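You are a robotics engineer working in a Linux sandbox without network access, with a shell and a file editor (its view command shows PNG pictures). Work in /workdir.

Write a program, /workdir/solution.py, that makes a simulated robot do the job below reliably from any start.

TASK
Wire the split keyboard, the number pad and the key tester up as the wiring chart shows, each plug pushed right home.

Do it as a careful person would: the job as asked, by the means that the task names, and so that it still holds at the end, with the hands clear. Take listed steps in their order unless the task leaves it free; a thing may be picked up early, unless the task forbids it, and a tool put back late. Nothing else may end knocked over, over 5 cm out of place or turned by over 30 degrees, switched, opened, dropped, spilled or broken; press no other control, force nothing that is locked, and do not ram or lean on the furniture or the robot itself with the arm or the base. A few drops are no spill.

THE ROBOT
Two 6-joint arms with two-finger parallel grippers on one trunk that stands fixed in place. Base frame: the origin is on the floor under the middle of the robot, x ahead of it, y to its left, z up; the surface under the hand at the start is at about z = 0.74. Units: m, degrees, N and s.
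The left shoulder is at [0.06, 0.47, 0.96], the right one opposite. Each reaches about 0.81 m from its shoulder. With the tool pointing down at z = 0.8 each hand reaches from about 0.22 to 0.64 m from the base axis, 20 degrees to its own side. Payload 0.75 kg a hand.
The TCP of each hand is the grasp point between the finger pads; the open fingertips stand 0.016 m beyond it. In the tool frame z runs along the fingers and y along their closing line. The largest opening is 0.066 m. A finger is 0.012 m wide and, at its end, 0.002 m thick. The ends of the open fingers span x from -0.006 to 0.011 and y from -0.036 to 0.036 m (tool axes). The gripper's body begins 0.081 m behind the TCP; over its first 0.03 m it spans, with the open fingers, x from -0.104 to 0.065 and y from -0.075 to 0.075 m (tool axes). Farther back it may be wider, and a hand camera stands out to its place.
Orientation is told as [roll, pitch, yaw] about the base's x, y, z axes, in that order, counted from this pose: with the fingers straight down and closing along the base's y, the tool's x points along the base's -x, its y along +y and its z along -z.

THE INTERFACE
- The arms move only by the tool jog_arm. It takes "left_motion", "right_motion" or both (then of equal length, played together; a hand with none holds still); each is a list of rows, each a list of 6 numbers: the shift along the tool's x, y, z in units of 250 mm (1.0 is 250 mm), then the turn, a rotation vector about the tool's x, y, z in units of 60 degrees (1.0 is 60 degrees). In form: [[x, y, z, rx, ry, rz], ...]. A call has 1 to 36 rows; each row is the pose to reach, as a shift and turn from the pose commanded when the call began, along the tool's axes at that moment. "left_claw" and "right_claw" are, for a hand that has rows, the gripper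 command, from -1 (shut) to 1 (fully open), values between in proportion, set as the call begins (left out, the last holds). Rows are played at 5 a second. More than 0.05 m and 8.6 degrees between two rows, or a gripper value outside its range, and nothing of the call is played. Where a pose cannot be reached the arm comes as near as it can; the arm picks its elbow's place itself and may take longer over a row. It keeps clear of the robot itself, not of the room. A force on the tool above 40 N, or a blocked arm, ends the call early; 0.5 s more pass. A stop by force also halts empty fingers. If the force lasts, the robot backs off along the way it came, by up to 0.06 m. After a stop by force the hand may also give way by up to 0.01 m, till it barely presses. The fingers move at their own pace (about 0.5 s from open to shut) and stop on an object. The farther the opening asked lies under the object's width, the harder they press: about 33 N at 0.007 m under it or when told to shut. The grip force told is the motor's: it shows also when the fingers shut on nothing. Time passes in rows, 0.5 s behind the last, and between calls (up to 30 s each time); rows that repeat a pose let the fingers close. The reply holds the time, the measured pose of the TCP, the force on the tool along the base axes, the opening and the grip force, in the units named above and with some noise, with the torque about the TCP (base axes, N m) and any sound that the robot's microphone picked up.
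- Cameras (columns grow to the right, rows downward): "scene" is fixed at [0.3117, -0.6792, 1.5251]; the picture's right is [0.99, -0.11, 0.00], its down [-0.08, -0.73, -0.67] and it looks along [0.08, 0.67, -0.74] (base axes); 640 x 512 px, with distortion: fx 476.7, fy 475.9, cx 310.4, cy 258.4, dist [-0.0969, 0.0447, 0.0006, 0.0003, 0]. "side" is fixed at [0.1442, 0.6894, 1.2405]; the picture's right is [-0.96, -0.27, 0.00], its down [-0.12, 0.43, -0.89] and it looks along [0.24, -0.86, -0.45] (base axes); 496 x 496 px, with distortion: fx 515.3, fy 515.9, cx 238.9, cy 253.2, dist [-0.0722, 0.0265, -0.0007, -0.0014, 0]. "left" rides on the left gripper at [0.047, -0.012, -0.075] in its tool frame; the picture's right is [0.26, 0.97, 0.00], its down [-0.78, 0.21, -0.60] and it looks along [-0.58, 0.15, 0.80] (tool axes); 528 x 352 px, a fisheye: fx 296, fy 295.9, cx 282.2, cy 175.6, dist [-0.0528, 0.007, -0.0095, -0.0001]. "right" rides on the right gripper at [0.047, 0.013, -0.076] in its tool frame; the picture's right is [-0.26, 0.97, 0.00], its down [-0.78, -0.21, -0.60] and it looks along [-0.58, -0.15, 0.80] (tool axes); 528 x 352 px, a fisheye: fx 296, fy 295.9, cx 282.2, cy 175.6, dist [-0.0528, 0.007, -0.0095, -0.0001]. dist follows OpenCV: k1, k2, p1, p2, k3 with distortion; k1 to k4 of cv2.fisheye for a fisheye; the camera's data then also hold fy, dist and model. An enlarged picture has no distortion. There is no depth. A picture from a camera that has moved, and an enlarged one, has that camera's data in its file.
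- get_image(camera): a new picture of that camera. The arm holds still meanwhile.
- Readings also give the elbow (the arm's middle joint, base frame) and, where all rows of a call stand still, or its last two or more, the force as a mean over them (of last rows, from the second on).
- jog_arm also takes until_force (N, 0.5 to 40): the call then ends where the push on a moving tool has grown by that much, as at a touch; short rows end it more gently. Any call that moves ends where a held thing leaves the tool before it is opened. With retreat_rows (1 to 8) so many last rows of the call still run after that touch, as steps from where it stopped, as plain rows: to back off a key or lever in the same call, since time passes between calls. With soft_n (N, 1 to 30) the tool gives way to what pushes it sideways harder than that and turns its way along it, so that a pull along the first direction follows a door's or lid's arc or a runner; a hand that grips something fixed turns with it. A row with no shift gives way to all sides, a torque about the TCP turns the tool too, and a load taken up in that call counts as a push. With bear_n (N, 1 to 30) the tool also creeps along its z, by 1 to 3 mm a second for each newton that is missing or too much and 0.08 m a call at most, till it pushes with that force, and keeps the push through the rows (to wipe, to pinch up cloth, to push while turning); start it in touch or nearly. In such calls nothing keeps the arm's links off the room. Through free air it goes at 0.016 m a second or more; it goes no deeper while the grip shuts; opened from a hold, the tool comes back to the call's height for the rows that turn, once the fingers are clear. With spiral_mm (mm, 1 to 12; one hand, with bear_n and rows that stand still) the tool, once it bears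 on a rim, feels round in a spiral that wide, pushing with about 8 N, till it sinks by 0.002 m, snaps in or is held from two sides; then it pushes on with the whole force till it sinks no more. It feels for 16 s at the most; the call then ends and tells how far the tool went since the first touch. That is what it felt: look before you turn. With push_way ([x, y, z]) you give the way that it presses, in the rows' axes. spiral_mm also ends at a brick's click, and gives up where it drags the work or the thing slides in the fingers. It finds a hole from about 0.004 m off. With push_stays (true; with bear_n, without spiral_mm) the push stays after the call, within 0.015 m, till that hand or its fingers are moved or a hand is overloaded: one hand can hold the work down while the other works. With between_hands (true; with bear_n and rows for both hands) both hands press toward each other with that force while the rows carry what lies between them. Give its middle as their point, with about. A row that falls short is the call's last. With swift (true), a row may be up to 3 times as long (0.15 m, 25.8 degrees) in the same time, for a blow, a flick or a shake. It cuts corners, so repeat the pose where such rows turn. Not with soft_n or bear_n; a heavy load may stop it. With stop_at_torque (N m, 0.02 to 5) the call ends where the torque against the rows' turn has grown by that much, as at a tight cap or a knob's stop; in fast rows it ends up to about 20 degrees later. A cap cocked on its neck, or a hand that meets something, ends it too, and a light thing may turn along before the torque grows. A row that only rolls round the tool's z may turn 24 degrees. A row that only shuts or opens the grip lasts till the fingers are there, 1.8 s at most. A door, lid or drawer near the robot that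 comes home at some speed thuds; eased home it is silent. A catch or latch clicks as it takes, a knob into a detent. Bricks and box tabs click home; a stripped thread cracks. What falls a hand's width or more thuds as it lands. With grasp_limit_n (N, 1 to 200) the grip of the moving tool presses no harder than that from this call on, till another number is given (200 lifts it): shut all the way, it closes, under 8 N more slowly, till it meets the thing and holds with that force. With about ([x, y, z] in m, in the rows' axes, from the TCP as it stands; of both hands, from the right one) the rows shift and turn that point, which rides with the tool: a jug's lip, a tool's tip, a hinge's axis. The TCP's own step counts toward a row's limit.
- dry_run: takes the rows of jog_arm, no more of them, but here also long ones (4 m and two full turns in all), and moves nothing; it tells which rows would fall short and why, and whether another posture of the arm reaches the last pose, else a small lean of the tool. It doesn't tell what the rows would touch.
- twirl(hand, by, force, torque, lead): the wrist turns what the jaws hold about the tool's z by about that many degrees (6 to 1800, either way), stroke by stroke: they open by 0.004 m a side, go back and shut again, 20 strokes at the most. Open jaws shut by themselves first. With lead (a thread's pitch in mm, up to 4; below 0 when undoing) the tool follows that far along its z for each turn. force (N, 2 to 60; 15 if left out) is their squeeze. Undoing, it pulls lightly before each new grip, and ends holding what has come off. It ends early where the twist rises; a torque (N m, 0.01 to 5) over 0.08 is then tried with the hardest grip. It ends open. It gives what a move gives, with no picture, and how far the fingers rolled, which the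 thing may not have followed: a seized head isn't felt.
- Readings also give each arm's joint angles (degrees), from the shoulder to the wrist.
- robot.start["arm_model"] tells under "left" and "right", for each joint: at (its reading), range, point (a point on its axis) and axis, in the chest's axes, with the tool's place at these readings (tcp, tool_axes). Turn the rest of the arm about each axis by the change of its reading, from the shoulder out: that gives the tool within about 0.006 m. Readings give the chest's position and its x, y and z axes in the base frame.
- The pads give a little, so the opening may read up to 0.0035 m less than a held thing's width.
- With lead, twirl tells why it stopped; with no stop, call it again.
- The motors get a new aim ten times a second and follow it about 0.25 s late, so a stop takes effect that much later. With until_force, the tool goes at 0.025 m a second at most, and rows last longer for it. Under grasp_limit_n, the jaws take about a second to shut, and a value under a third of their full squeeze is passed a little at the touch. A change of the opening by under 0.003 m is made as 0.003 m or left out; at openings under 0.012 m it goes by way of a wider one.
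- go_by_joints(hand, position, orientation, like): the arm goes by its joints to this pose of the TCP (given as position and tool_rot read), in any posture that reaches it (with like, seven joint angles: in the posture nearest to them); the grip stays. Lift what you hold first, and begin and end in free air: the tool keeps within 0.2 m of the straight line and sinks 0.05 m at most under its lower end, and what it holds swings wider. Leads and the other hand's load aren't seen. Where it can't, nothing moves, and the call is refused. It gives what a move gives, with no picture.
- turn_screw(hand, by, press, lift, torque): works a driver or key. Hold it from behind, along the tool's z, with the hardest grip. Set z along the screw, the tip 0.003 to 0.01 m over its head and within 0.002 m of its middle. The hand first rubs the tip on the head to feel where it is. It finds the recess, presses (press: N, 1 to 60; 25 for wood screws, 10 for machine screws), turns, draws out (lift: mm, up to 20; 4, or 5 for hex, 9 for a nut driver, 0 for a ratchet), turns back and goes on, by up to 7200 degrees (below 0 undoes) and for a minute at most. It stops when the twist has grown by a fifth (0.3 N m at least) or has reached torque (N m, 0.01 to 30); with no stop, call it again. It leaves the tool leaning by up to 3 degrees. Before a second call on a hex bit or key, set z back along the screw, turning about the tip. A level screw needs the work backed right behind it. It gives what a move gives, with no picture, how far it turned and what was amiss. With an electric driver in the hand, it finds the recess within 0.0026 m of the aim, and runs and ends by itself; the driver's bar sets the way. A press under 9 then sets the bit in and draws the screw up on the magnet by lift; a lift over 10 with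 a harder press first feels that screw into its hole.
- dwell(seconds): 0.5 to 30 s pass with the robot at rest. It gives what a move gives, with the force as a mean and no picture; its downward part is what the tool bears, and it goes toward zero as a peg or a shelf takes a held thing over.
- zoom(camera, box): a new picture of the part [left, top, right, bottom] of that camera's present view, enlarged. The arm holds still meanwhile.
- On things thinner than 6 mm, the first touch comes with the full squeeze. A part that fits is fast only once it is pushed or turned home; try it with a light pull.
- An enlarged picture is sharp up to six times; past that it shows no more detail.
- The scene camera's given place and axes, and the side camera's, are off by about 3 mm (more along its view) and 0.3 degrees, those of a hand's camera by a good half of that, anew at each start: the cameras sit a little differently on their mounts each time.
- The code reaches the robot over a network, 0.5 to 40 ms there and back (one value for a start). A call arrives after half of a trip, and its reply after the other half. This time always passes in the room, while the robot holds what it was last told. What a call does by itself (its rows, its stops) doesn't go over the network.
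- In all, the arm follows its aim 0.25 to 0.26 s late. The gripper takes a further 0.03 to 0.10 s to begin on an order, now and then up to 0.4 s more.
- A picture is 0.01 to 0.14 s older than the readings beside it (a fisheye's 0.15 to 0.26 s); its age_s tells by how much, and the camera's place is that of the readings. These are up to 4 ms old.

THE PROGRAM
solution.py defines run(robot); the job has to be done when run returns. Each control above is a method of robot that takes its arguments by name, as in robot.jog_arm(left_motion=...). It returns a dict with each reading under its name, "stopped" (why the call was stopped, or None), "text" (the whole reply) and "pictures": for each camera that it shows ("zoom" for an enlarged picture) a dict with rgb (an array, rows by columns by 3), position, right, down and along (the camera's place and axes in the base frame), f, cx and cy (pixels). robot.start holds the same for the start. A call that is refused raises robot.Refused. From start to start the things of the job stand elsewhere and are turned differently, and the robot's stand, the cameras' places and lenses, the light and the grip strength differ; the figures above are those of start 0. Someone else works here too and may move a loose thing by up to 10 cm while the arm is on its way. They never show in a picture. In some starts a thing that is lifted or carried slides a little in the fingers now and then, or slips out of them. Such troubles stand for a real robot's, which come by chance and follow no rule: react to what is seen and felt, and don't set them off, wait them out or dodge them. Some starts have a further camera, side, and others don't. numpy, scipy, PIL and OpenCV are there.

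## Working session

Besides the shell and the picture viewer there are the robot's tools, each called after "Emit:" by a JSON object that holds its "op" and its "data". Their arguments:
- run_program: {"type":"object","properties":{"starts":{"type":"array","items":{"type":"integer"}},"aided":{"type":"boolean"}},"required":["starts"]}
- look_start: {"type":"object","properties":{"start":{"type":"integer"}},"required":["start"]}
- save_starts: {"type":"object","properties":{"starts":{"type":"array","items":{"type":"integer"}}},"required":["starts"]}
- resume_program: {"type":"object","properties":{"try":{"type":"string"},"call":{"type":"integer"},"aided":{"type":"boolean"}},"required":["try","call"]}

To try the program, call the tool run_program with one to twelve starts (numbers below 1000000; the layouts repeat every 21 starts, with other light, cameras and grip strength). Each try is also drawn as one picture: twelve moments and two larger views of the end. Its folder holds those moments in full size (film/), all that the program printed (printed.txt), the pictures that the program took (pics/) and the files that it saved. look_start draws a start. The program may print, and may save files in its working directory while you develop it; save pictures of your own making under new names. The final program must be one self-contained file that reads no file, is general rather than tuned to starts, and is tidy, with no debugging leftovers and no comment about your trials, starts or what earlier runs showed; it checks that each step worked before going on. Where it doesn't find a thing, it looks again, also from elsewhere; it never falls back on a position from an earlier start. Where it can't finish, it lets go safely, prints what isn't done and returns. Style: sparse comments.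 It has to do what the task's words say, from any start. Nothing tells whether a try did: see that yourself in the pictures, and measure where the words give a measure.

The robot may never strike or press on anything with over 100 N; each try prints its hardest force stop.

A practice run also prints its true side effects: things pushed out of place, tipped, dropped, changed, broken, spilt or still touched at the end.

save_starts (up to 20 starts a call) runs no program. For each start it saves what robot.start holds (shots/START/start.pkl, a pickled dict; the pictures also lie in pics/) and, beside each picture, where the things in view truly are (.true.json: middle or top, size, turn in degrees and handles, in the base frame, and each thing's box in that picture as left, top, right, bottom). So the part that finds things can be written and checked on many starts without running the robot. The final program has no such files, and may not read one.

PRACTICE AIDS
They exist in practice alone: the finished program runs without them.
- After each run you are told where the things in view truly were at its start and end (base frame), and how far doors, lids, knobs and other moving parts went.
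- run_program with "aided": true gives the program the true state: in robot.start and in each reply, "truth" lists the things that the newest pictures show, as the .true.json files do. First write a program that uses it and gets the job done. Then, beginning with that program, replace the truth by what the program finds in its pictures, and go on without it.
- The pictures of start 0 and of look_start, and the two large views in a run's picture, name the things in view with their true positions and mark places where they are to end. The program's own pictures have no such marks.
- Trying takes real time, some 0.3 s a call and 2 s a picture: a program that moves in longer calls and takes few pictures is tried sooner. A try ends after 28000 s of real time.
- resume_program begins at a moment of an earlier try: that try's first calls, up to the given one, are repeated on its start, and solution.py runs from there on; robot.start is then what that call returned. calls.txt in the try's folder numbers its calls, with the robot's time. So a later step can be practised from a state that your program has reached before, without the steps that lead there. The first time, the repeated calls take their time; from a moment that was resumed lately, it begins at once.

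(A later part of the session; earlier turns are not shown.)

```bash
cd /workdir && ls -la . src work runs && wc -l src/* work/*.py
```

```text
.:
total 68
drwxr-xr-x  8 agent agent  4096 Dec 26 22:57 .
drwxr-xr-x 22 root  root   4096 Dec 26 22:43 ..
drwxr-xr-x  2 agent agent  4096 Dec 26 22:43 pics
drwxr-xr-x  9 agent agent  4096 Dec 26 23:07 runs
drwxr-xr-x 42 agent agent  4096 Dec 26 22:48 shots
-rw-r--r--  1 agent agent 32426 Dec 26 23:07 solution.py
drwxr-xr-x  2 agent agent  4096 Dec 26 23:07 src
drwxr-xr-x  3 agent agent  4096 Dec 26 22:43 start0
drwxr-xr-x  2 agent agent  4096 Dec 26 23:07 work

runs:
total 36
drwxr-xr-x 9 agent agent 4096 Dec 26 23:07 .
drwxr-xr-x 8 agent agent 4096 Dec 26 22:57 ..
drwxr-xr-x 4 agent agent 4096 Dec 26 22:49 003_start0
drwxr-xr-x 4 agent agent 4096 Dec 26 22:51 004_start0
drwxr-xr-x 4 agent agent 4096 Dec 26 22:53 005_start0
drwxr-xr-x 4 agent agent 4096 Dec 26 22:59 006_start0
drwxr-xr-x 4 agent agent 4096 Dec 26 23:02 007_start0
drwxr-xr-x 4 agent agent 4096 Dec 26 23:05 008_start1
drwxr-xr-x 4 agent agent 4096 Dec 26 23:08 009_start0

src:
total 44
drwxr-xr-x 2 agent agent 4096 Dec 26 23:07 .
drwxr-xr-x 8 agent agent 4096 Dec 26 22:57 ..
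-rw-r--r-- 1 agent agent 6007 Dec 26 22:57 10_geometry.py
-rw-r--r-- 1 agent agent 6276 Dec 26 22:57 20_sockets.py
-rw-r--r-- 1 agent agent 7545 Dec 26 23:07 30_plugs.py
-rw-r--r-- 1 agent agent 5021 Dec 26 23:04 40_arm.py
-rw-r--r-- 1 agent agent 2251 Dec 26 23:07 50_rig.py

work:
total 2880
drwxr-xr-x 2 agent agent   4096 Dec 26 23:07 .
drwxr-xr-x 8 agent agent   4096 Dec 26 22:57 ..
-rw-r--r-- 1 agent agent   3330 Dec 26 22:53 base.py
-rw-r--r-- 1 agent agent     71 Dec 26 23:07 build.sh
-rw-r--r-- 1 agent agent   1083 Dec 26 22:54 cal1.py
-rw-r--r-- 1 agent agent   3641 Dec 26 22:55 cal2.py
-rw-r--r-- 1 agent agent   1145 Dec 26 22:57 cal3.py
-rw-r--r-- 1 agent agent    795 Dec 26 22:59 cal4.py
-rw-r--r-- 1 agent agent   2345 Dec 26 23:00 cal5.py
-rw-r--r-- 1 agent agent   1087 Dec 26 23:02 cal6.py
-rw-r--r-- 1 agent agent    696 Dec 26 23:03 cal7.py
-rw-r--r-- 1 agent agent   1004 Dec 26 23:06 cal8.py
-rw-r--r-- 1 agent agent    929 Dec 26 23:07 dev.py
-rw-r--r-- 1 agent agent   3877 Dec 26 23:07 exp.py
-rw-r--r-- 1 agent agent 607397 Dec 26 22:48 hands.jpg
-rw-r--r-- 1 agent agent   1772 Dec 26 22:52 kin.py
-rw-r--r-- 1 agent agent    966 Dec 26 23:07 lib.py
-rw-r--r-- 1 agent agent    720 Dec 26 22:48 m.py
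-rw-r--r-- 1 agent agent 539524 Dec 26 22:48 scenes0.jpg
-rw-r--r-- 1 agent agent 579649 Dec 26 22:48 scenes1.jpg
-rw-r--r-- 1 agent agent 609642 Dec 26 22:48 scenes2.jpg
-rw-r--r-- 1 agent agent 311876 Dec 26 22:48 scenes3.jpg
-rw-r--r-- 1 agent agent   1063 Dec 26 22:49 show.py
-rw-r--r-- 1 agent agent   1124 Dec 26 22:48 t.py
-rw-r--r-- 1 agent agent 209091 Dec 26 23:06 v.jpg
  164 src/10_geometry.py
  140 src/20_sockets.py
  145 src/30_plugs.py
  115 src/40_arm.py
   50 src/50_rig.py
   76 work/base.py
   18 work/cal1.py
   61 work/cal2.py
   14 work/cal3.py
   14 work/cal4.py
   32 work/cal5.py
   19 work/cal6.py
   14 work/cal7.py
   20 work/cal8.py
   24 work/dev.py
   76 work/exp.py
   38 work/kin.py
   16 work/lib.py
   16 work/m.py
   19 work/show.py
   15 work/t.py
 1086 total
```

```bash
cd /workdir && cat src/10_geometry.py src/20_sockets.py
```

```text
import cv2
import numpy as np
from scipy.ndimage import gaussian_filter1d
from scipy.spatial.transform import Rotation

MM = 1e-3
TABLE = 0.74
EYE = np.eye(3)
UP = EYE[2]
FINGERS_DOWN = np.diag([-1.0, 1.0, -1.0])
inv = np.linalg.inv
norm = np.linalg.norm


def frame(R=EYE, p=(0, 0, 0)):
    T = np.eye(4)
    T[:3, :3], T[:3, 3] = R, p
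    return T


def shift(x=0.0, y=0.0, z=0.0):
    return frame(p=(x, y, z))


def turned(vector):
    return cv2.Rodrigues(np.array(vector, float))[0]


def turn_of(R):
    return Rotation.from_matrix(R).as_rotvec()


def euler(roll=0.0, pitch=0.0, yaw=0.0):
    return Rotation.from_euler('xyz', [roll, pitch, yaw], degrees=True).as_matrix()


def angles(T):
    return Rotation.from_matrix(T[:3, :3]).as_euler('xyz', degrees=True)


def heading(T):
    return float(np.degrees(np.arctan2(T[1, 0], T[0, 0])))


def level(T):
    return frame(euler(yaw=heading(T)), T[:3, 3])


def carry(T, points):
    return np.asarray(points, float) @ T[:3, :3].T + T[:3, 3]


def gap(A, B):
    """Shift and turn from A to B, in A's axes."""
    D = inv(A) @ B
    return np.r_[D[:3, 3], turn_of(D[:3, :3])]


def stepped(T, step):
    return T @ frame(turned(step[3:]), step[:3])


def spread(mm, degrees):
    return np.r_[np.ones(3) * mm * MM, np.ones(3) * np.radians(degrees)]


def unit(v):
    return v / (norm(v, axis=-1, keepdims=True) + 1e-12)


def sample(image, uv, outside=0.0):
    uv = uv.astype(np.float32)
    return cv2.remap(image, uv[..., 0], uv[..., 1], cv2.INTER_LINEAR, borderValue=(outside,) * 3)


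class View:
    """A picture with its camera. pose is the camera's frame: x right, y down, z along."""

    def __init__(self, picture):
        self.rgb = np.asarray(picture['rgb'], np.float32)
        self.size = np.array(self.rgb.shape[1::-1])
        axes = np.array([picture['right'], picture['down'], picture['along']], float).T
        self.pose = frame(Rotation.from_matrix(axes).as_matrix(), picture['position'])
        self.f = np.array([picture['f'], picture.get('fy', picture['f'])], float)
        self.centre = np.array([picture['cx'], picture['cy']], float)
        self.model, self.dist = picture.get('model'), picture.get('dist')
        self.hidden = np.zeros(self.rgb.shape[:2], np.uint8)

    def lens(self, points):
        x, y, z = np.moveaxis(np.asarray(points, float), -1, 0)
        k = self.dist
        if self.model == 'fisheye':
            r = np.hypot(x, y) + 1e-12
            a = np.minimum(np.arctan2(r, z), 1.15)
            gain = a * (1 + k[0] * a**2 + k[1] * a**4 + k[2] * a**6 + k[3] * a**8) / r
            x, y = x * gain, y * gain
        else:
            z = np.maximum(z, MM)
            x, y = x / z, y / z
            if self.model and k is not None:
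                r = np.minimum(x * x + y * y, 1.0)
                gain = 1 + k[0] * r + k[1] * r**2 + k[4] * r**3
                x, y = (x * gain + 2 * k[2] * x * y + k[3] * (r + 2 * x * x),
                        y * gain + 2 * k[3] * x * y + k[2] * (r + 2 * y * y))
        return np.stack([x, y], -1) * self.f + self.centre

    def pixels(self, points, T=np.eye(4)):
        return self.lens(carry(inv(self.pose) @ T, points))

    def scale(self, T):
        """Pixels a millimetre at T."""
        return self.f[0] * MM / max(carry(inv(self.pose), T[:3, 3])[2], 0.02)

    def hide(self, outline, margin=0, mask=None):
        mask = self.hidden if mask is None else mask
        hull = cv2.convexHull(np.clip(outline, -5000, 5000).round().astype(np.int32))
        cv2.fillConvexPoly(mask, hull, 1)
        if margin >= 1:
            cv2.polylines(mask, [hull], True, 1, int(2 * margin))

    def shows(self, uv, mask=None):
        mask = self.hidden if mask is None else mask
        inside = ((uv >= 3) & (uv <= self.size - 4)).all(-1)
        ij = np.clip(uv.round(), 0, self.size - 1).astype(int)
        return inside & (mask[ij[..., 1], ij[..., 0]] == 0)


def find_edges(image, uv, normals, reach):
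    """Where the image falls most steeply along each normal: offset (px) and height of the fall."""
    step = 0.5
    offsets = np.arange(-reach - 4, reach + 4.01, step)
    profile = sample(image, uv[:, None] + normals[:, None] * offsets[:, None], np.nan)
    slope = -np.nan_to_num(gaussian_filter1d(profile, 1.1 / step, axis=1, order=1, truncate=3)) / step
    favour = np.where(np.abs(offsets) <= reach, 1 - 0.4 * (offsets / reach)**2, 0)
    k = np.clip((slope * favour).argmax(1), 1, len(offsets) - 2)
    rows = np.arange(len(k))
    for _ in range(2):
        k = np.clip(k + np.stack([slope[rows, k + d] for d in (-1, 0, 1)]).argmax(0) - 1, 1, len(offsets) - 2)
    a, b, c = (slope[rows, k + d] for d in (-1, 0, 1))
    peak = (b >= a) & (b >= c) & (b > 0)
    return offsets[k] + step * np.clip(0.5 * (a - c) / (a - 2 * b + c - 1e-9), -1, 1), 3.5 * b * peak


def fit_pose(view, T, match, reaches, prior, leeway):
    """Moves T till its outline lies on the edges that match(T, reach) finds; gives T and the share that fits."""
    share = 0.0
    for reach in reaches:
        points, found, normals, good = match(T, reach)
        if good.sum() < 10:
            return T, 0.0
        points, found, normals = points[good], found[good], normals[good]
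        tolerance = max(0.6, reach / 4)
        for k in range(5):
            here = view.pixels(points, T)
            miss = ((found - here) * normals).sum(1)
            J = np.stack([((view.pixels(points, stepped(T, 1e-6 * e)) - here) * normals).sum(1) / 1e-6
                          for e in np.eye(6)], 1)
            width = tolerance * (3, 2, 1, 1, 1)[k]
            weight = 1 / (1 + (miss / width)**2)**2 / (1.5 * tolerance)**2
            H = J.T @ (J * weight[:, None]) + np.diag(leeway**-2.0)
            T = stepped(T, np.linalg.solve(H, J.T @ (weight * miss) + gap(T, prior) / leeway**2))
        miss = ((found - view.pixels(points, T)) * normals).sum(1)
        share = (np.abs(miss) < max(1.0, 0.12 * view.scale(T))).sum() / len(good)
    return T, share


# Sockets. Frame: middle of the plate, x into the device, z up. Sizes in mm.
PLATE = (20.4, 11.0)
HOLES = {'barrel': (6.7, 6.7), 'usb_a': (13.5, 5.85), 'usb_c': (9.8, 3.7), 'jack': (4.7, 4.7)}
ROUND = ('barrel', 'jack')
HOLE_RISE = 0.3


def on_face(yz, rise=0.0):
    return np.concatenate([np.full(yz.shape[:-1] + (1,), -rise), yz], -1) * MM


def rectangle(size, counts):
    points, normals = [], []
    for side in (-1, 1):
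        for axis in (0, 1):
            p, n = np.zeros((2, counts[1 - axis], 2))
            p[:, 1 - axis] = np.linspace(-1, 1, len(p)) * (size[1 - axis] / 2 - min(1.2, size[1] / 8))
            p[:, axis], n[:, axis] = side * size[axis] / 2, side
            points.append(p)
            normals.append(n)
    return np.vstack(points), np.vstack(normals)


def socket_outline(kind):
    """Outline points, and a step from each towards its darker side."""
    p, n = rectangle(PLATE, (30, 16))
    points, steps = [on_face(p)], [on_face(n)]
    if kind in ROUND:
        a = np.linspace(0, 2 * np.pi, 32, endpoint=False)
        n = np.c_[np.cos(a), np.sin(a)]
        p = n * HOLES[kind] / 2
    elif kind:
        p, n = rectangle(HOLES[kind], (14, 6))
    if kind:
        points.append(on_face(p, HOLE_RISE))
        steps.append(on_face(-n))
    return np.vstack(points), np.vstack(steps)


def socket_pattern(kind, yz):
    y, z = np.abs(yz[..., 0]), np.abs(yz[..., 1])
    w, h = HOLES[kind]
    hole = np.hypot(y, z) < w / 2 if kind in ROUND else (y < w / 2) & (z < h / 2)
    return ((y < PLATE[0] / 2) & (z < PLATE[1] / 2) & ~hole).astype(np.float32)


def face_grid(half_width, low, high, step):
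    return np.stack(np.meshgrid(np.arange(-half_width, half_width + 1e-6, step),
                                np.arange(low, high + 1e-6, step)), -1)


def shade(view):
    if not hasattr(view, 'shade'):
        view.shade = np.log(cv2.GaussianBlur(view.rgb @ np.float32([0.5, 0.4, 0.1]), (0, 0), 0.6) + 12)
        view.grey = view.rgb @ np.float32([0.5, 0.4, 0.1])
    return view.shade


def likeness(view, T, kind):
    """Correlation of what shows at T with a socket of this kind, and the share of it that shows."""
    yz = face_grid(12, -7.4, 6.8, 0.3)
    uv = view.pixels(on_face(yz), T)
    seen = view.shows(uv)
    pattern = socket_pattern(kind, yz)[seen]
    if seen.mean() < 0.1 or pattern.std() < 0.1:
        return 0.0, 0.0
    return float(np.nan_to_num(np.corrcoef(sample(shade(view), uv)[seen], pattern)[0, 1])), float(seen.mean())


def fit_socket(view, T, kind, leeway, reach=0.8):
    shade(view)
    points, steps = socket_outline(kind)
    along = np.cross(steps, EYE[0])

    def match(T, reach):
        uv = view.pixels(points, T)
        tangent = view.pixels(points + 0.01 * along, T) - uv
        normals = unit(tangent[:, ::-1] * [1, -1])
        normals *= np.sign(((view.pixels(points + 0.01 * steps, T) - uv) * normals).sum(1))[:, None]
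        seen = view.shows(uv)
        if not seen.any():
            return points, uv, normals, seen
        uv, normals = uv[seen], normals[seen]
        offset, fall = find_edges(view.grey, uv, normals, reach)
        found = uv + normals * offset[:, None]
        return points[seen], found, normals, (fall > max(2.5, 0.3 * np.median(fall))) & view.shows(found)

    reaches = np.maximum(np.array([1, 0.6, 0.3, 0.2]) * reach * view.scale(T), [3, 2.5, 2, 2])
    return fit_pose(view, T, match, reaches, T, leeway)


def search_face(view, T, kinds, half_width, half_height, scales, slants, least):
    """Likely sockets on and near the plane of T, as (correlation, frame), best first."""
    step = 0.5
    yz = face_grid(half_width + 14, -half_height - 9, half_height + 9, step)
    uv = view.pixels(on_face(yz), T)
    seen = view.shows(uv).astype(np.float32)
    image = sample(cv2.GaussianBlur(shade(view), (0, 0), max(0.5, 0.2 * view.scale(T))), uv)
    image = (image - np.median(image)) * seen
    local = face_grid(14, -9, 9, step)
    best, best_scale = 0.0, 1.0
    for scale in scales:
        for slant in slants:
            warped = np.stack([local[..., 0], local[..., 1] - slant * local[..., 0]], -1) / scale
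            window = ((np.abs(warped[..., 0]) < 12) & (np.abs(warped[..., 1]) < 7.1)).astype(np.float32)
            count = cv2.matchTemplate(seen, window, cv2.TM_CCORR) + 1e-3
            mean = cv2.matchTemplate(image, window, cv2.TM_CCORR) / count
            variance = cv2.matchTemplate(image**2, window, cv2.TM_CCORR) / count - mean**2
            for kind in kinds:
                pattern = socket_pattern(kind, warped)
                lit = cv2.matchTemplate(seen, pattern, cv2.TM_CCORR) / count
                both = cv2.matchTemplate(image, pattern, cv2.TM_CCORR) / count
                score = (both - mean * lit) / np.sqrt((np.abs(variance) + 0.002) * (np.abs(lit - lit**2) + 0.01))
                score *= count > least * window.sum()
                best_scale = np.where(score > best, scale, best_scale)
                best = np.maximum(best, score)
    peaks = np.argwhere((best > 0.45) & (best >= cv2.dilate(best, np.ones((13, 25), np.uint8))))
    eye, found = view.pose[:3, 3], []
    for i, j in peaks:
        spot = carry(T, on_face(yz[i + local.shape[0] // 2, j + local.shape[1] // 2]))
        found.append((float(best[i, j]), frame(T[:3, :3], eye + (spot - eye) / best_scale[i, j])))
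    return sorted(found, key=lambda item: -item[0])


def find_sockets(view, T, half_width, half_height=35, scales=(0.8, 0.9, 1.0, 1.12, 1.25)):
    """All sockets that show whole near the plane of T, as (kind, frame)."""
    sockets = []
    for _, S in search_face(view, T, ('barrel', 'usb_a', 'usb_c'), half_width, half_height,
                            scales, (-0.2, -0.1, 0, 0.1, 0.2), 0.9)[:8]:
        S, _ = fit_socket(view, S, None, spread(20, [4, 4, 15]), 1.6)
        kind = max(HOLES, key=lambda kind: likeness(view, S, kind)[0])
        S, share = fit_socket(view, S, kind, spread(20, 10), 0.6)
        score, seen = likeness(view, S, kind)
        upright = S[2, 2] > np.cos(np.radians(12))
        if share > 0.75 and score > 0.7 and seen > 0.9 and upright:
            if all(norm(S[:3, 3] - other[:3, 3]) > 0.01 for _, other in sockets):
                sockets.append((kind, S))
    return sockets
```

```bash
cd /workdir && cat src/30_plugs.py src/40_arm.py src/50_rig.py
```

```text
# Plugs. Frame: middle of the body's front, x along the pin, z up. Sizes in mm.
BODIES = {'barrel': (26, 11, 11, 2.0), 'usb_a': (26, 16, 9, 1.5), 'usb_c': (26, 13, 8.3, 1.5), 'jack': (26, 10, 10, 2.0)}
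PINS = {'barrel': (9, 5.5, 5.5), 'usb_a': (8, 12, 4.5), 'usb_c': (6, 8.4, 2.6), 'jack': (13, 3.5, 3.5)}
SLEEVE = (10, 7.6, 5.2)
CABLES = {'red': ('barrel', 'barrel'), 'blue': ('usb_a', 'usb_c'),
          'yellow': ('usb_a', 'usb_c'), 'green': ('jack', 'jack')}
TINTS = {'red': (1, -0.6, -0.4), 'yellow': (0.5, 0.5, -1), 'blue': (-0.4, -0.6, 1), 'green': (-0.5, 1, -0.5)}
CORNERS = np.array([[x, y, z] for x in (-1, 1) for y in (-1, 1) for z in (-1, 1)], float)
BALL = unit(np.array([[x, y, z] for x in range(5) for y in range(5) for z in range(5) if x + y + z == 4], float))


def body_points(kind):
    length, width, height, radius = BODIES[kind]
    inner = np.array([length, width, height]) / 2 - radius
    return ((CORNERS[:, None] * (inner + radius * BALL)).reshape(-1, 3) - [length / 2, 0, 0]) * MM


def ring(x, diameter):
    a = np.linspace(0, 2 * np.pi, 24, endpoint=False)
    return np.c_[np.full(24, x), np.cos(a) * diameter / 2, np.sin(a) * diameter / 2] * MM


def pin_points(kind):
    if kind in ROUND:
        return np.vstack([ring(0, PINS[kind][1]), ring(PINS[kind][0], PINS[kind][1])])
    return (CORNERS + [1, 0, 0]) * PINS[kind] / 2 * MM


def sleeve_points(kind):
    back = -BODIES[kind][0]
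    return np.vstack([ring(back, SLEEVE[1]), ring(back - SLEEVE[0], SLEEVE[2])])


def silhouette(view, T, cloud, spacing=0.7):
    """Evenly spaced points on the outline of a convex cloud, their pixels and outward normals."""
    uv = view.pixels(cloud, T)
    hull = cv2.convexHull(uv.astype(np.float32), returnPoints=False)[:, 0]
    hull = np.r_[hull, hull[0]]
    sides = np.diff(uv[hull], axis=0)
    run = np.r_[0, np.cumsum(norm(sides, axis=1) + 1e-9)]
    at = np.arange(0, run[-1], max(1.0, spacing * view.scale(T)))
    k = np.searchsorted(run, at, 'right') - 1
    part = ((at - run[k]) / (run[k + 1] - run[k]))[:, None]
    points = cloud[hull[k]] * (1 - part) + cloud[hull[k + 1]] * part
    here = view.pixels(points, T)
    normals = unit(sides[k][:, ::-1] * [1, -1])
    normals *= np.sign(((here - here.mean(0)) * normals).sum(1))[:, None]
    return points, here, normals


def tint(view, colour):
    """How much of this colour each pixel has: the amount, and that as a share of its brightness."""
    if not hasattr(view, 'tints'):
        view.tints = {}
    if colour not in view.tints:
        rgb = view.rgb * getattr(view, 'balance', np.ones(3, np.float32))
        r, g, b = np.moveaxis(cv2.GaussianBlur(rgb, (0, 0), 0.8), -1, 0)
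        lead = {'red': r - np.maximum(1.25 * g - 0.25 * b, b), 'yellow': 1.1 * np.minimum(r, g) - 0.1 * np.maximum(r, g) - b,
                'blue': b - np.maximum(r, g), 'green': g - np.maximum(r, b)}[colour]
        view.tints[colour] = rgb @ np.float32(TINTS[colour]), lead / (np.maximum(np.maximum(r, g), b) + 10)
    return view.tints[colour]


def fit_plug(view, T, colour, kind, leeway, reach=2.0, prior=None):
    amount, purity = tint(view, colour)
    cloud = body_points(kind)

    def match(T, reach):
        points, uv, normals = silhouette(view, T, cloud)
        scale = view.scale(T)
        mask = view.hidden.copy()
        view.hide(view.pixels(sleeve_points(kind), T), 0.4 * scale + reach / 2, mask)
        seen = view.shows(uv, mask)
        if not seen.any():
            return points, uv, normals, seen
        points, uv, normals = points[seen], uv[seen], normals[seen]
        fine = reach < max(3.1, 0.35 * scale)
        offset, fall = find_edges(amount if fine else purity, uv, normals, reach)
        found = uv + normals * offset[:, None]
        inner = sample(purity, (found - normals * max(2, 0.7 * scale))[None])[0]
        return points, found, normals, (fall > 0.25 * np.percentile(fall, 70)) & (inner > 0.1)

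    reaches = np.maximum(np.array([reach, reach, reach / 2, 0.6, 0.3, 0.3]) * view.scale(T), [4, 4, 3.5, 3.2, 2.5, 2.5])
    return fit_pose(view, T, match, reaches, T if prior is None else prior, leeway)


def patch(x0, x1, y0, y1, step=2.0):
    xs, ys = (np.linspace(a, b, max(1, int(round((b - a) / step)) + 1)) for a, b in ((x0, x1), (y0, y1)))
    return np.stack(np.meshgrid(xs, ys), -1).reshape(-1, 2)


class Floor:
    """The table from above, a pixel a millimetre, as one view shows it."""

    def __init__(self, view, low, high, height):
        self.low, self.height = np.array(low, float), height
        x, y = np.meshgrid(np.arange(low[0], high[0], MM), np.arange(low[1], high[1], MM))
        uv = view.pixels(np.stack([x, y, np.full_like(x, height)], -1))
        self.seen = view.shows(uv)
        self.masks = {colour: (sample(tint(view, colour)[1], uv) > 0.2) & self.seen for colour in CABLES}
        light = sample(view.rgb.max(2), uv)
        around = cv2.blur(cv2.dilate(light * self.seen, np.ones((21, 21), np.uint8)), (15, 15))
        self.coloured = np.any(list(self.masks.values()), 0)
        self.black = (light < 0.4 * around) & self.seen & ~self.coloured

    def candidates(self, colour):
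        """Places that look like a plug's body with its sleeve and cable behind it."""
        mask = self.masks[colour]
        own = np.where(mask, 1, np.where(self.coloured | ~self.seen, 0.45, 0)).astype(np.float32)
        black = np.where(self.black, 1, np.where((self.coloured & ~mask) | ~self.seen, 0.4, 0)).astype(np.float32)
        core = cv2.erode(mask.astype(np.uint8), cv2.getStructuringElement(cv2.MORPH_ELLIPSE, (7, 7)))
        spots = np.argwhere(cv2.dilate(core, np.ones((7, 7), np.uint8))[::2, ::2])[:, ::-1] * 2.0
        spots = spots[::1 + len(spots) // 1500]
        if not len(spots):
            return []
        flank = 11 if CABLES[colour][0] == 'usb_a' else 8.5
        parts = [(own, patch(-11, 11, -4, 4, 2.7), 1.0), (black, patch(-22, -16, -1, 1), 0.6),
                 (own, patch(-31, -26, 0, 0), 0.2), (own, patch(17.5, 20, -4, 4), -0.4),
                 (own, np.vstack([patch(-10, 10, y, y, 4) for y in (-flank, flank)]), -0.4)]
        yaws = np.arange(-180, 180, 6)
        scores = np.array([sum(weight * sample(image, spots[:, None] + local @ euler(yaw=yaw)[:2, :2].T).mean(1)
                               for image, local, weight in parts) for yaw in yaws])
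        best, found = scores.max(0), []
        while best.max() > 0.85 and len(found) < 5:
            k = best.argmax()
            middle = frame(euler(yaw=yaws[scores[:, k].argmax()]), np.r_[self.low + spots[k] * MM, self.height])
            found.append((float(best[k]), middle @ shift(13 * MM)))
            best[norm(spots - spots[k], axis=1) < 14] = 0
        return found


def find_plugs(view, low, high, colours, height=TABLE + 5 * MM):
    """Plugs that lie in this part of the table, as (colour, kind, frame, quality)."""
    floor, plugs = Floor(view, low, high, height), []
    for colour in colours:
        for score, T in floor.candidates(colour):
            fits = [(*fit_plug(view, T, colour, kind, spread([6, 6, 2.5], [3, 3, 12]), 2.5), kind)
                    for kind in sorted(set(CABLES[colour]))]
            P, share, kind = max(fits, key=lambda fit: fit[1] - abs(fit[0][2, 3] - height) * 10)
            log('  plug', colour, kind, P[:3, 3] * 1e3, angles(P), '%.2f' % score, np.array([f[1] for f in fits]))
            if share > 0.4 and norm(P[:2, 3] - T[:2, 3]) < 0.012:
                plugs.append((colour, kind, P, share + score))
    return plugs


JOINTS = [0, 1, 3, 4, 5, 6]
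PAD = np.array([2.5, 0, 11.0]) * MM


def tool_axes(pitch=0.0, yaw=0.0):
    return euler(0, pitch, yaw) @ FINGERS_DOWN


class Arm:
    """One arm. A joint lags its command by sag + or - friction; both are learnt from every move and fed forward."""

    def __init__(self, rig, side):
        self.rig, self.side = rig, side
        self.sign = 1 if side == 'left' else -1
        model, chest = rig.reply['arm_model'][side], np.array(rig.reply['chest position'])
        self.q0 = np.radians(model['at'])[JOINTS]
        self.limits = np.radians(model['range'])[JOINTS]
        self.pivots = np.array(model['point'])[JOINTS] + chest
        self.axes = unit(np.array(model['axis'])[JOINTS])
        self.home = frame(Rotation.from_matrix(np.array(model['tool_axes']).T).as_matrix(), model['tcp'] + chest)
        self.command = self.reading()
        self.lag = np.radians([[0, 0.28], [-1.0, 0.8], [-0.4, 0.4], [0, 0.35], [0, 0.35], [0, 0.4]])
        self.doubt = np.array([np.diag(np.radians([1.0, 0.25])**2)] * 6)
        self.twist = EYE

    def value(self, name):
        return self.rig.reply[f'{self.side}_{name}']

    def reading(self):
        return frame(euler(*self.value('tool_rot')) @ FINGERS_DOWN, self.value('position'))

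    def true(self, reading):
        return frame(self.twist @ reading[:3, :3], reading[:3, 3])

    def as_read(self, T):
        return frame(self.twist.T @ T[:3, :3], T[:3, 3])

    def pose(self):
        return self.true(self.reading())

    def forward(self, q):
        T, axes, pivots = np.eye(4), [], []
        for axis, pivot, angle in zip(self.axes, self.pivots, q - self.q0):
            axes.append(T[:3, :3] @ axis)
            pivots.append(carry(T, pivot))
            R = turned(axis * angle)
            T = T @ frame(R, pivot - R @ pivot)
        T = T @ self.home
        return T, np.vstack([np.cross(axes, T[:3, 3] - pivots).T, np.transpose(axes)])

    def solve(self, T, q=None):
        q = np.radians(self.value('joint angles'))[JOINTS] if q is None else q.copy()
        for _ in range(60):
            here, J = self.forward(q)
            miss = np.r_[T[:3, 3] - here[:3, 3], cv2.Rodrigues(T[:3, :3] @ here[:3, :3].T)[0].ravel()]
            if np.abs(miss).max() < 2e-5:
                break
            step = np.linalg.solve(J.T @ J + 1e-5 * np.eye(6), J.T @ miss)
            q += step * min(1, 0.25 / np.abs(step).max())
        return q

    def joints(self):
        return self.solve(self.reading())

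    def play(self, poses, claw=None, rest=2, pace=0.04, **options):
        """Runs the command through these poses, then lets the arm come to rest."""
        path = [self.command]
        for T in poses:
            start, step = path[-1], gap(path[-1], T)
            count = int(max(norm(step[:3]) / pace, np.degrees(norm(step[3:])) / 7)) + 1
            path += [stepped(start, step * (k + 1) / count) for k in range(count)]
        path = path[1:] + path[-1:] * rest
        if claw is not None:
            options[self.side + '_claw'] = float(np.clip(claw / 0.033 - 1, -1, 1))
        for k in range(0, len(path), 36):
            rows = [(gap(self.command, T) / np.repeat([0.25, np.pi / 3], 3)).tolist() for T in path[k:k + 36]]
            self.rig.call('jog_arm', **{self.side + '_motion': rows}, **options)
            self.command = path[k:k + 36][-1]
            if self.rig.reply['stopped']:
                return False
        return True

    def learn(self, before, way):
        q = self.joints()
        lead, moved = self.solve(self.command, q) - q, q - before
        travel = norm(moved[:3])
        for j in range(6):
            self.doubt[j] += np.diag([np.radians(0.1)**2 + (0.03 * travel)**2, np.radians(0.02)**2 + (0.003 * travel)**2])
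            h = np.array([1.0, way[j]])
            surprise = lead[j] - h @ self.lag[j]
            if way[j] and (moved[j] * way[j] > np.radians(0.08) or surprise * way[j] > 0):
                gain = self.doubt[j] @ h / (h @ self.doubt[j] @ h + np.radians(0.1)**2)
                self.lag[j] += gain * surprise
                self.doubt[j] -= np.outer(gain, h @ self.doubt[j])
        self.lag[:, 1] = np.clip(self.lag[:, 1], np.radians(0.1), np.radians(3))

    def step(self, goal, least=0.06, **options):
        """One straight move to a goal given as a true pose."""
        q = self.joints()
        need = self.solve(self.as_read(goal), q) - q
        way = np.sign(need) * (np.abs(need) > np.radians(least))
        lead = self.lag[:, 0] + way * self.lag[:, 1]
        done = self.play([self.forward(q + need + lead)[0]], **options)
        if done:
            self.learn(q, way)
        return done

    def anchor(self, goal):
        """Makes the command known outright."""
        like = list(self.value('joint angles'))
        self.rig.call('go_by_joints', hand=self.side, position=goal[:3, 3].tolist(),
                      orientation=angles(goal[:3, :3] @ FINGERS_DOWN).tolist(), like=like)
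        self.command = goal


CAMERA_MARGIN = 1.2 * MM


class Rig:
    """The robot with its two arms and their cameras."""

    def __init__(self, robot):
        self.robot, self.reply = robot, dict(robot.start)
        self.arms = [Arm(self, side) for side in ('left', 'right')]
        for arm in self.arms:
            arm.wide = View(robot.start['pictures'][arm.side])
            arm.camera = inv(arm.reading()) @ arm.wide.pose
            arm.balance = np.ones(3, np.float32)
            arm.finger_offset = 0.0

    def call(self, name, **arguments):
        reply = getattr(self.robot, name)(**arguments)
        self.reply = {**self.reply, 'stopped': None, **reply}
        return reply

    def look(self, arm, points=None, margin=6):
        """The hand camera's picture, enlarged to these points if any are given."""
        if points is None:
            picture = self.call('get_image', camera=arm.side)['pictures'][arm.side]
        else:
            uv = arm.wide.lens(carry(inv(arm.pose() @ arm.camera), points))
            half = np.clip(np.ptp(uv, axis=0).max() / 2 + margin, 44, min(arm.wide.size) / 2 - 1)
            middle = np.clip((uv.min(0) + uv.max(0)) / 2, half, arm.wide.size - half)
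            box = [int(v) for v in np.r_[middle - half, middle + half]]
            picture = self.call('zoom', camera=arm.side, box=box)['pictures']['zoom']
        view = View(picture)
        view.reading = view.pose @ inv(arm.camera)
        view.tool = arm.true(view.reading)
        view.pose = view.tool @ arm.camera
        view.balance = arm.balance
        hide_fingers(view, arm.value('width'), arm.finger_offset)
        log('pic', keep(picture, view, self, arm))
        return view


def hide_fingers(view, opening, offset, margin=CAMERA_MARGIN):
    outline = np.array([[-3, 16.5, 2.5], [8.5, 16.5, 2.5], [-9, -20, 24], [20, -20, 24], [-14, -50, 45], [30, -50, 45]]) * MM
    for side in (-1, 1):
        inner = np.c_[outline[:, 0], np.full(len(outline), offset + side * (opening / 2 - margin)), outline[:, 1]]
        outer = inner + np.outer(side * (outline[:, 2] + 2 * margin), EYE[1])
        cloud = np.vstack([inner, outer])
        edges = (cloud[:, None] + cloud[None]).reshape(-1, 3) / 2
        view.hide(view.pixels(edges, view.tool))
```

```bash
cd /workdir && cat work/dev.py work/exp.py work/build.sh work/lib.py work/show.py; sed -n '/^def run/,$p' solution.py
```

```text
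import pickle, time
_log = open('log.txt', 'w')
np.set_printoptions(precision=1, suppress=True, linewidth=200)
def log(*a):
    print(*a, file=_log, flush=True)
_n = [0]
def keep(picture, view, rig, arm):
    d = {k: v for k, v in rig.reply.items() if k not in ('pictures', 'arm_model')}
    d.update(pose=view.pose, tool=view.tool, balance=view.balance, side=arm.side, offset=arm.finger_offset)
    p = dict(picture); p['jpg'] = None
    pickle.dump((p, d), open('%03d_%s.pkl' % (_n[0], arm.side), 'wb'))
    _n[0] += 1
    return _n[0] - 1
_call = Rig.call
_calls = [0]
def _logged(self, name, **kw):
    _calls[0] += 1
    r = _call(self, name, **kw)
    extra = [l for l in r['text'].split('\n') if not l.startswith(('left', 'right', 'chest', 'time', 'every row'))]
    if extra and name not in ('zoom', 'get_image'): log('   [%d %s t=%.1f]' % (_calls[0], name, self.reply['time']), *extra)
    return r
Rig.call = _logged


def settle(arm, goal, tip, tol, tries=12):
    for k in range(tries):
        arm.step(goal)
        e = (carry(arm.pose(), tip) - carry(goal, tip)) / MM
        if (np.abs(e) < tol).all(): break
    log('settle', k + 1, e)

def box_points(T, x0, x1, w, h):
    return carry(T, (CORNERS * [(x1 - x0) / 2, w, h] + [(x0 + x1) / 2, 0, 0]) * MM)

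def state(arm, tag):
    q = arm.joints(); T, J = arm.forward(q)
    F = np.array(arm.rig.reply.get(arm.side + '_mean force', arm.value('contact_force')))
    tau = J.T @ np.r_[F, arm.value('wrist_torque')]
    log(tag, 'pos', arm.pose()[:3, 3] * 1e3, angles(arm.pose()[:3, :3] @ FINGERS_DOWN), 'F', F, 'lead', np.degrees(arm.solve(arm.command, q) - q - arm.lag[:, 0]).round(2).tolist(), 'tau', tau.round(2).tolist())

def prepare(rig, arm, colour, kind, at, S, pitch):
    arm.anchor(frame(tool_axes(-20), [0.33, arm.sign * 0.25, 0.95]))
    for k in range(2): arm.step(frame(tool_axes(-25), [S[0, 3] - 0.07, S[1, 3], 0.81]), rest=3)
    v = rig.look(arm, box_points(S, 0, 0, 35, 25))
    S = min([s for k, s in find_sockets(v, S, 25, 20) if k == kind], key=lambda s: norm(s[:3, 3] - S[:3, 3]))
    arm.twist = level(S)[:3, :3] @ S[:3, :3].T
    S = arm.pose() @ inv(v.tool) @ S
    log('socket', S[:3, 3] * 1e3, angles(S), angles(arm.twist))
    width = BODIES[kind][1] * MM
    arm.step(frame(tool_axes(0), [at[0], at[1], 0.82]), rest=3)
    v = rig.look(arm, box_points(shift(*at, TABLE), -40, 40, 40, 0))
    P = [p for p in find_plugs(v, np.array(at) - 0.06, np.array(at) + 0.06, [colour]) if p[1] == kind][0][2]
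    def grasp(P, up):
        R = tool_axes(pitch, heading(P))
        return frame(R, carry(P, [-15 * MM, 0, 0]) - R @ PAD + UP * up)
    arm.step(grasp(P, 0.02), claw=width + 0.011); arm.step(grasp(P, 0.014), rest=3)
    v = rig.look(arm, box_points(P, -38, 12, 10, 5))
    P, share = fit_plug(v, P, colour, kind, spread(4, [3, 3, 5]))
    log('plug', P[:3, 3] * 1e3, angles(P), share)
    settle(arm, grasp(P, 0.012), PAD, [1, 1, 2])
    lag = arm.lag.copy(); arm.step(grasp(P, -0.003)); arm.lag = lag
    state(arm, 'down')
    arm.play([arm.command], claw=0, rest=3)
    H = inv(arm.pose()) @ P
    log('grip', arm.value('width') * 1e3, arm.value('grip_force'))
    arm.step(shift(z=0.035) @ arm.pose(), rest=3)
    return S, H

def sight(rig, arm, colour, kind, S, H, socket=True):
    P = arm.pose() @ H
    v = rig.look(arm, np.vstack([box_points(P, -32, PINS[kind][0], 8, 5)] + [box_points(S, 0, 0, 6, 8)] * socket))
    pitch = np.degrees(np.arctan2(-H[2, 0], -H[0, 0]))
    prior = v.tool @ frame(FINGERS_DOWN @ euler(0, -pitch), H[:3, 3])
    P, share = fit_plug(v, prior, colour, kind, spread(3, [0.7, 5, 0.7]), 2)
    H = inv(v.tool) @ P
    arm.finger_offset = H[1, 3]
    v.hidden[:] = 0; hide_fingers(v, arm.value('width'), H[1, 3], 0.3 * MM)
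    for cloud in (body_points(kind), pin_points(kind)): v.hide(v.pixels(cloud, P), 0.5 * v.scale(P))
    sh2 = 0
    if socket:
        c = search_face(v, S, [kind], 6, 6, (1,), (0,), 0.2)
        S2 = c[0][1] if c else S
        S, sh2 = fit_socket(v, S2, kind, spread(3, [0.4, 0.4, 2]), 1.0)
    D = inv(S) @ P
    log('sight H', H[:3, 3] * 1e3, angles(FINGERS_DOWN @ H[:3, :3]), '%.2f' % share, 'S', S[:3, 3] * 1e3, angles(S), '%.2f' % sh2, 'TIP', carry(D, [PINS[kind][0] * MM, 0, 0]) * 1e3, angles(D))
    v.P, v.S = P, S
    return S, H

def approach(rig, arm, colour, kind, S, H, off=(0, 0)):
    S_, H = sight(rig, arm, colour, kind, S, H, False)
    pin = PINS[kind][0] * MM
    goal = lambda d, up=0: S @ shift(-pin - d, off[0] * MM, up + off[1] * MM) @ inv(H)
    arm.step(goal(0.02, 0.015))
    for d in (0.012, 0.005, 0.0015):
        settle(arm, goal(d), carry(H, [pin, 0, 0]), [1.5, 1.5, 1.5] if d > 0.002 else [0.8, 0.4, 0.4], 25)
        arm.play([arm.command], rest=0)
        S, H = sight(rig, arm, colour, kind, S, H)
    return S, H
cd /workdir; cat src/[1-5]*.py work/dev.py work/exp.py - > solution.py
import glob,sys
sys.path.insert(0,'/workdir/work')
from show import load,mont
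for _f in sorted(glob.glob('/workdir/src/[1-9]*.py')): exec(compile(open(_f).read(),_f,'exec'))
np.set_printoptions(precision=4,suppress=True,linewidth=200)
def dots(im,uv,c=(0,255,0),r=1):
    for u in uv.reshape(-1,2):
        if np.abs(u).max()<5000: cv2.circle(im,(int(round(u[0]*16)),int(round(u[1]*16))),int(r*16*0.7),c,-1,cv2.LINE_AA,4)
def drawplug(im,v,T,kind):
    dots(im,silhouette(v,T,body_points(kind))[1]); dots(im,silhouette(v,T,pin_points(kind))[1],(255,0,255)); dots(im,silhouette(v,T,sleeve_points(kind))[1],(0,255,255))
def log(*a): pass
def view_of(run,i):
    pic,r=load(run,i); v=View(pic); v.pose=r['pose']; v.tool=r['tool']; v.balance=r['balance']; v.r=r; v.pic=pic
    hide_fingers(v,r[r['side']+'_width'],r['offset']); return v
def outline(im,v):
    cs,_=cv2.findContours(v.hidden,cv2.RETR_LIST,cv2.CHAIN_APPROX_NONE); cv2.drawContours(im,cs,-1,(255,128,0),1)
import sys,pickle,glob,cv2,numpy as np
def load(run,i):
    f=glob.glob(f'/workdir/runs/{run}*/**/{i:03d}_*.pkl',recursive=True)[0]
    return pickle.load(open(f,'rb'))
def mont(ims,cols,out='/workdir/work/v.jpg',gamma=1.0,scale=1.0):
    H=max(i.shape[0] for i in ims);W=max(i.shape[1] for i in ims)
    ims=[np.pad(i,((0,H-i.shape[0]),(0,W-i.shape[1]),(0,0))) for i in ims]
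    while len(ims)%cols: ims.append(ims[0]*0)
    m=np.vstack([np.hstack(ims[k:k+cols]) for k in range(0,len(ims),cols)])
    m=((m/255.)**gamma*255).astype(np.uint8)
    if scale!=1: m=cv2.resize(m,None,fx=scale,fy=scale,interpolation=cv2.INTER_AREA if scale<1 else cv2.INTER_CUBIC)
    cv2.imwrite(out,m[:,:,::-1],[1,92])
if __name__=='__main__':
    run=sys.argv[1]; idx=eval(sys.argv[2]); cols=int(sys.argv[3]); g=float(sys.argv[4]) if len(sys.argv)>4 else 1
    sc=float(sys.argv[5]) if len(sys.argv)>5 else 1
    ims=[]
    for i in idx:
        im=load(run,i)[0]['rgb'].copy(); cv2.putText(im,str(i),(5,20),0,0.6,(255,255,0),2); ims.append(im)
    mont(ims,cols,gamma=g,scale=sc)
def run(robot):
    rig = Rig(robot); arm = rig.arms[0]
    colour, kind = 'yellow', 'usb_a'
    S, H = prepare(rig, arm, colour, kind, (0.424, 0.196), shift(0.486, 0.085, 0.768), -22)
    S, H = approach(rig, arm, colour, kind, S, H)
    pickle.dump((S, H), open('SH.pk', 'wb'))
    for k in range(14):
        arm.play([shift(*S[:3, 0] * 0.005) @ arm.command], rest=3)
        state(arm, 'push')
        S[:3, 3] += S[:3, 0] * max(0, (inv(S) @ arm.pose() @ H)[0, 3])
        S, H = sight(rig, arm, colour, kind, S, H)
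```

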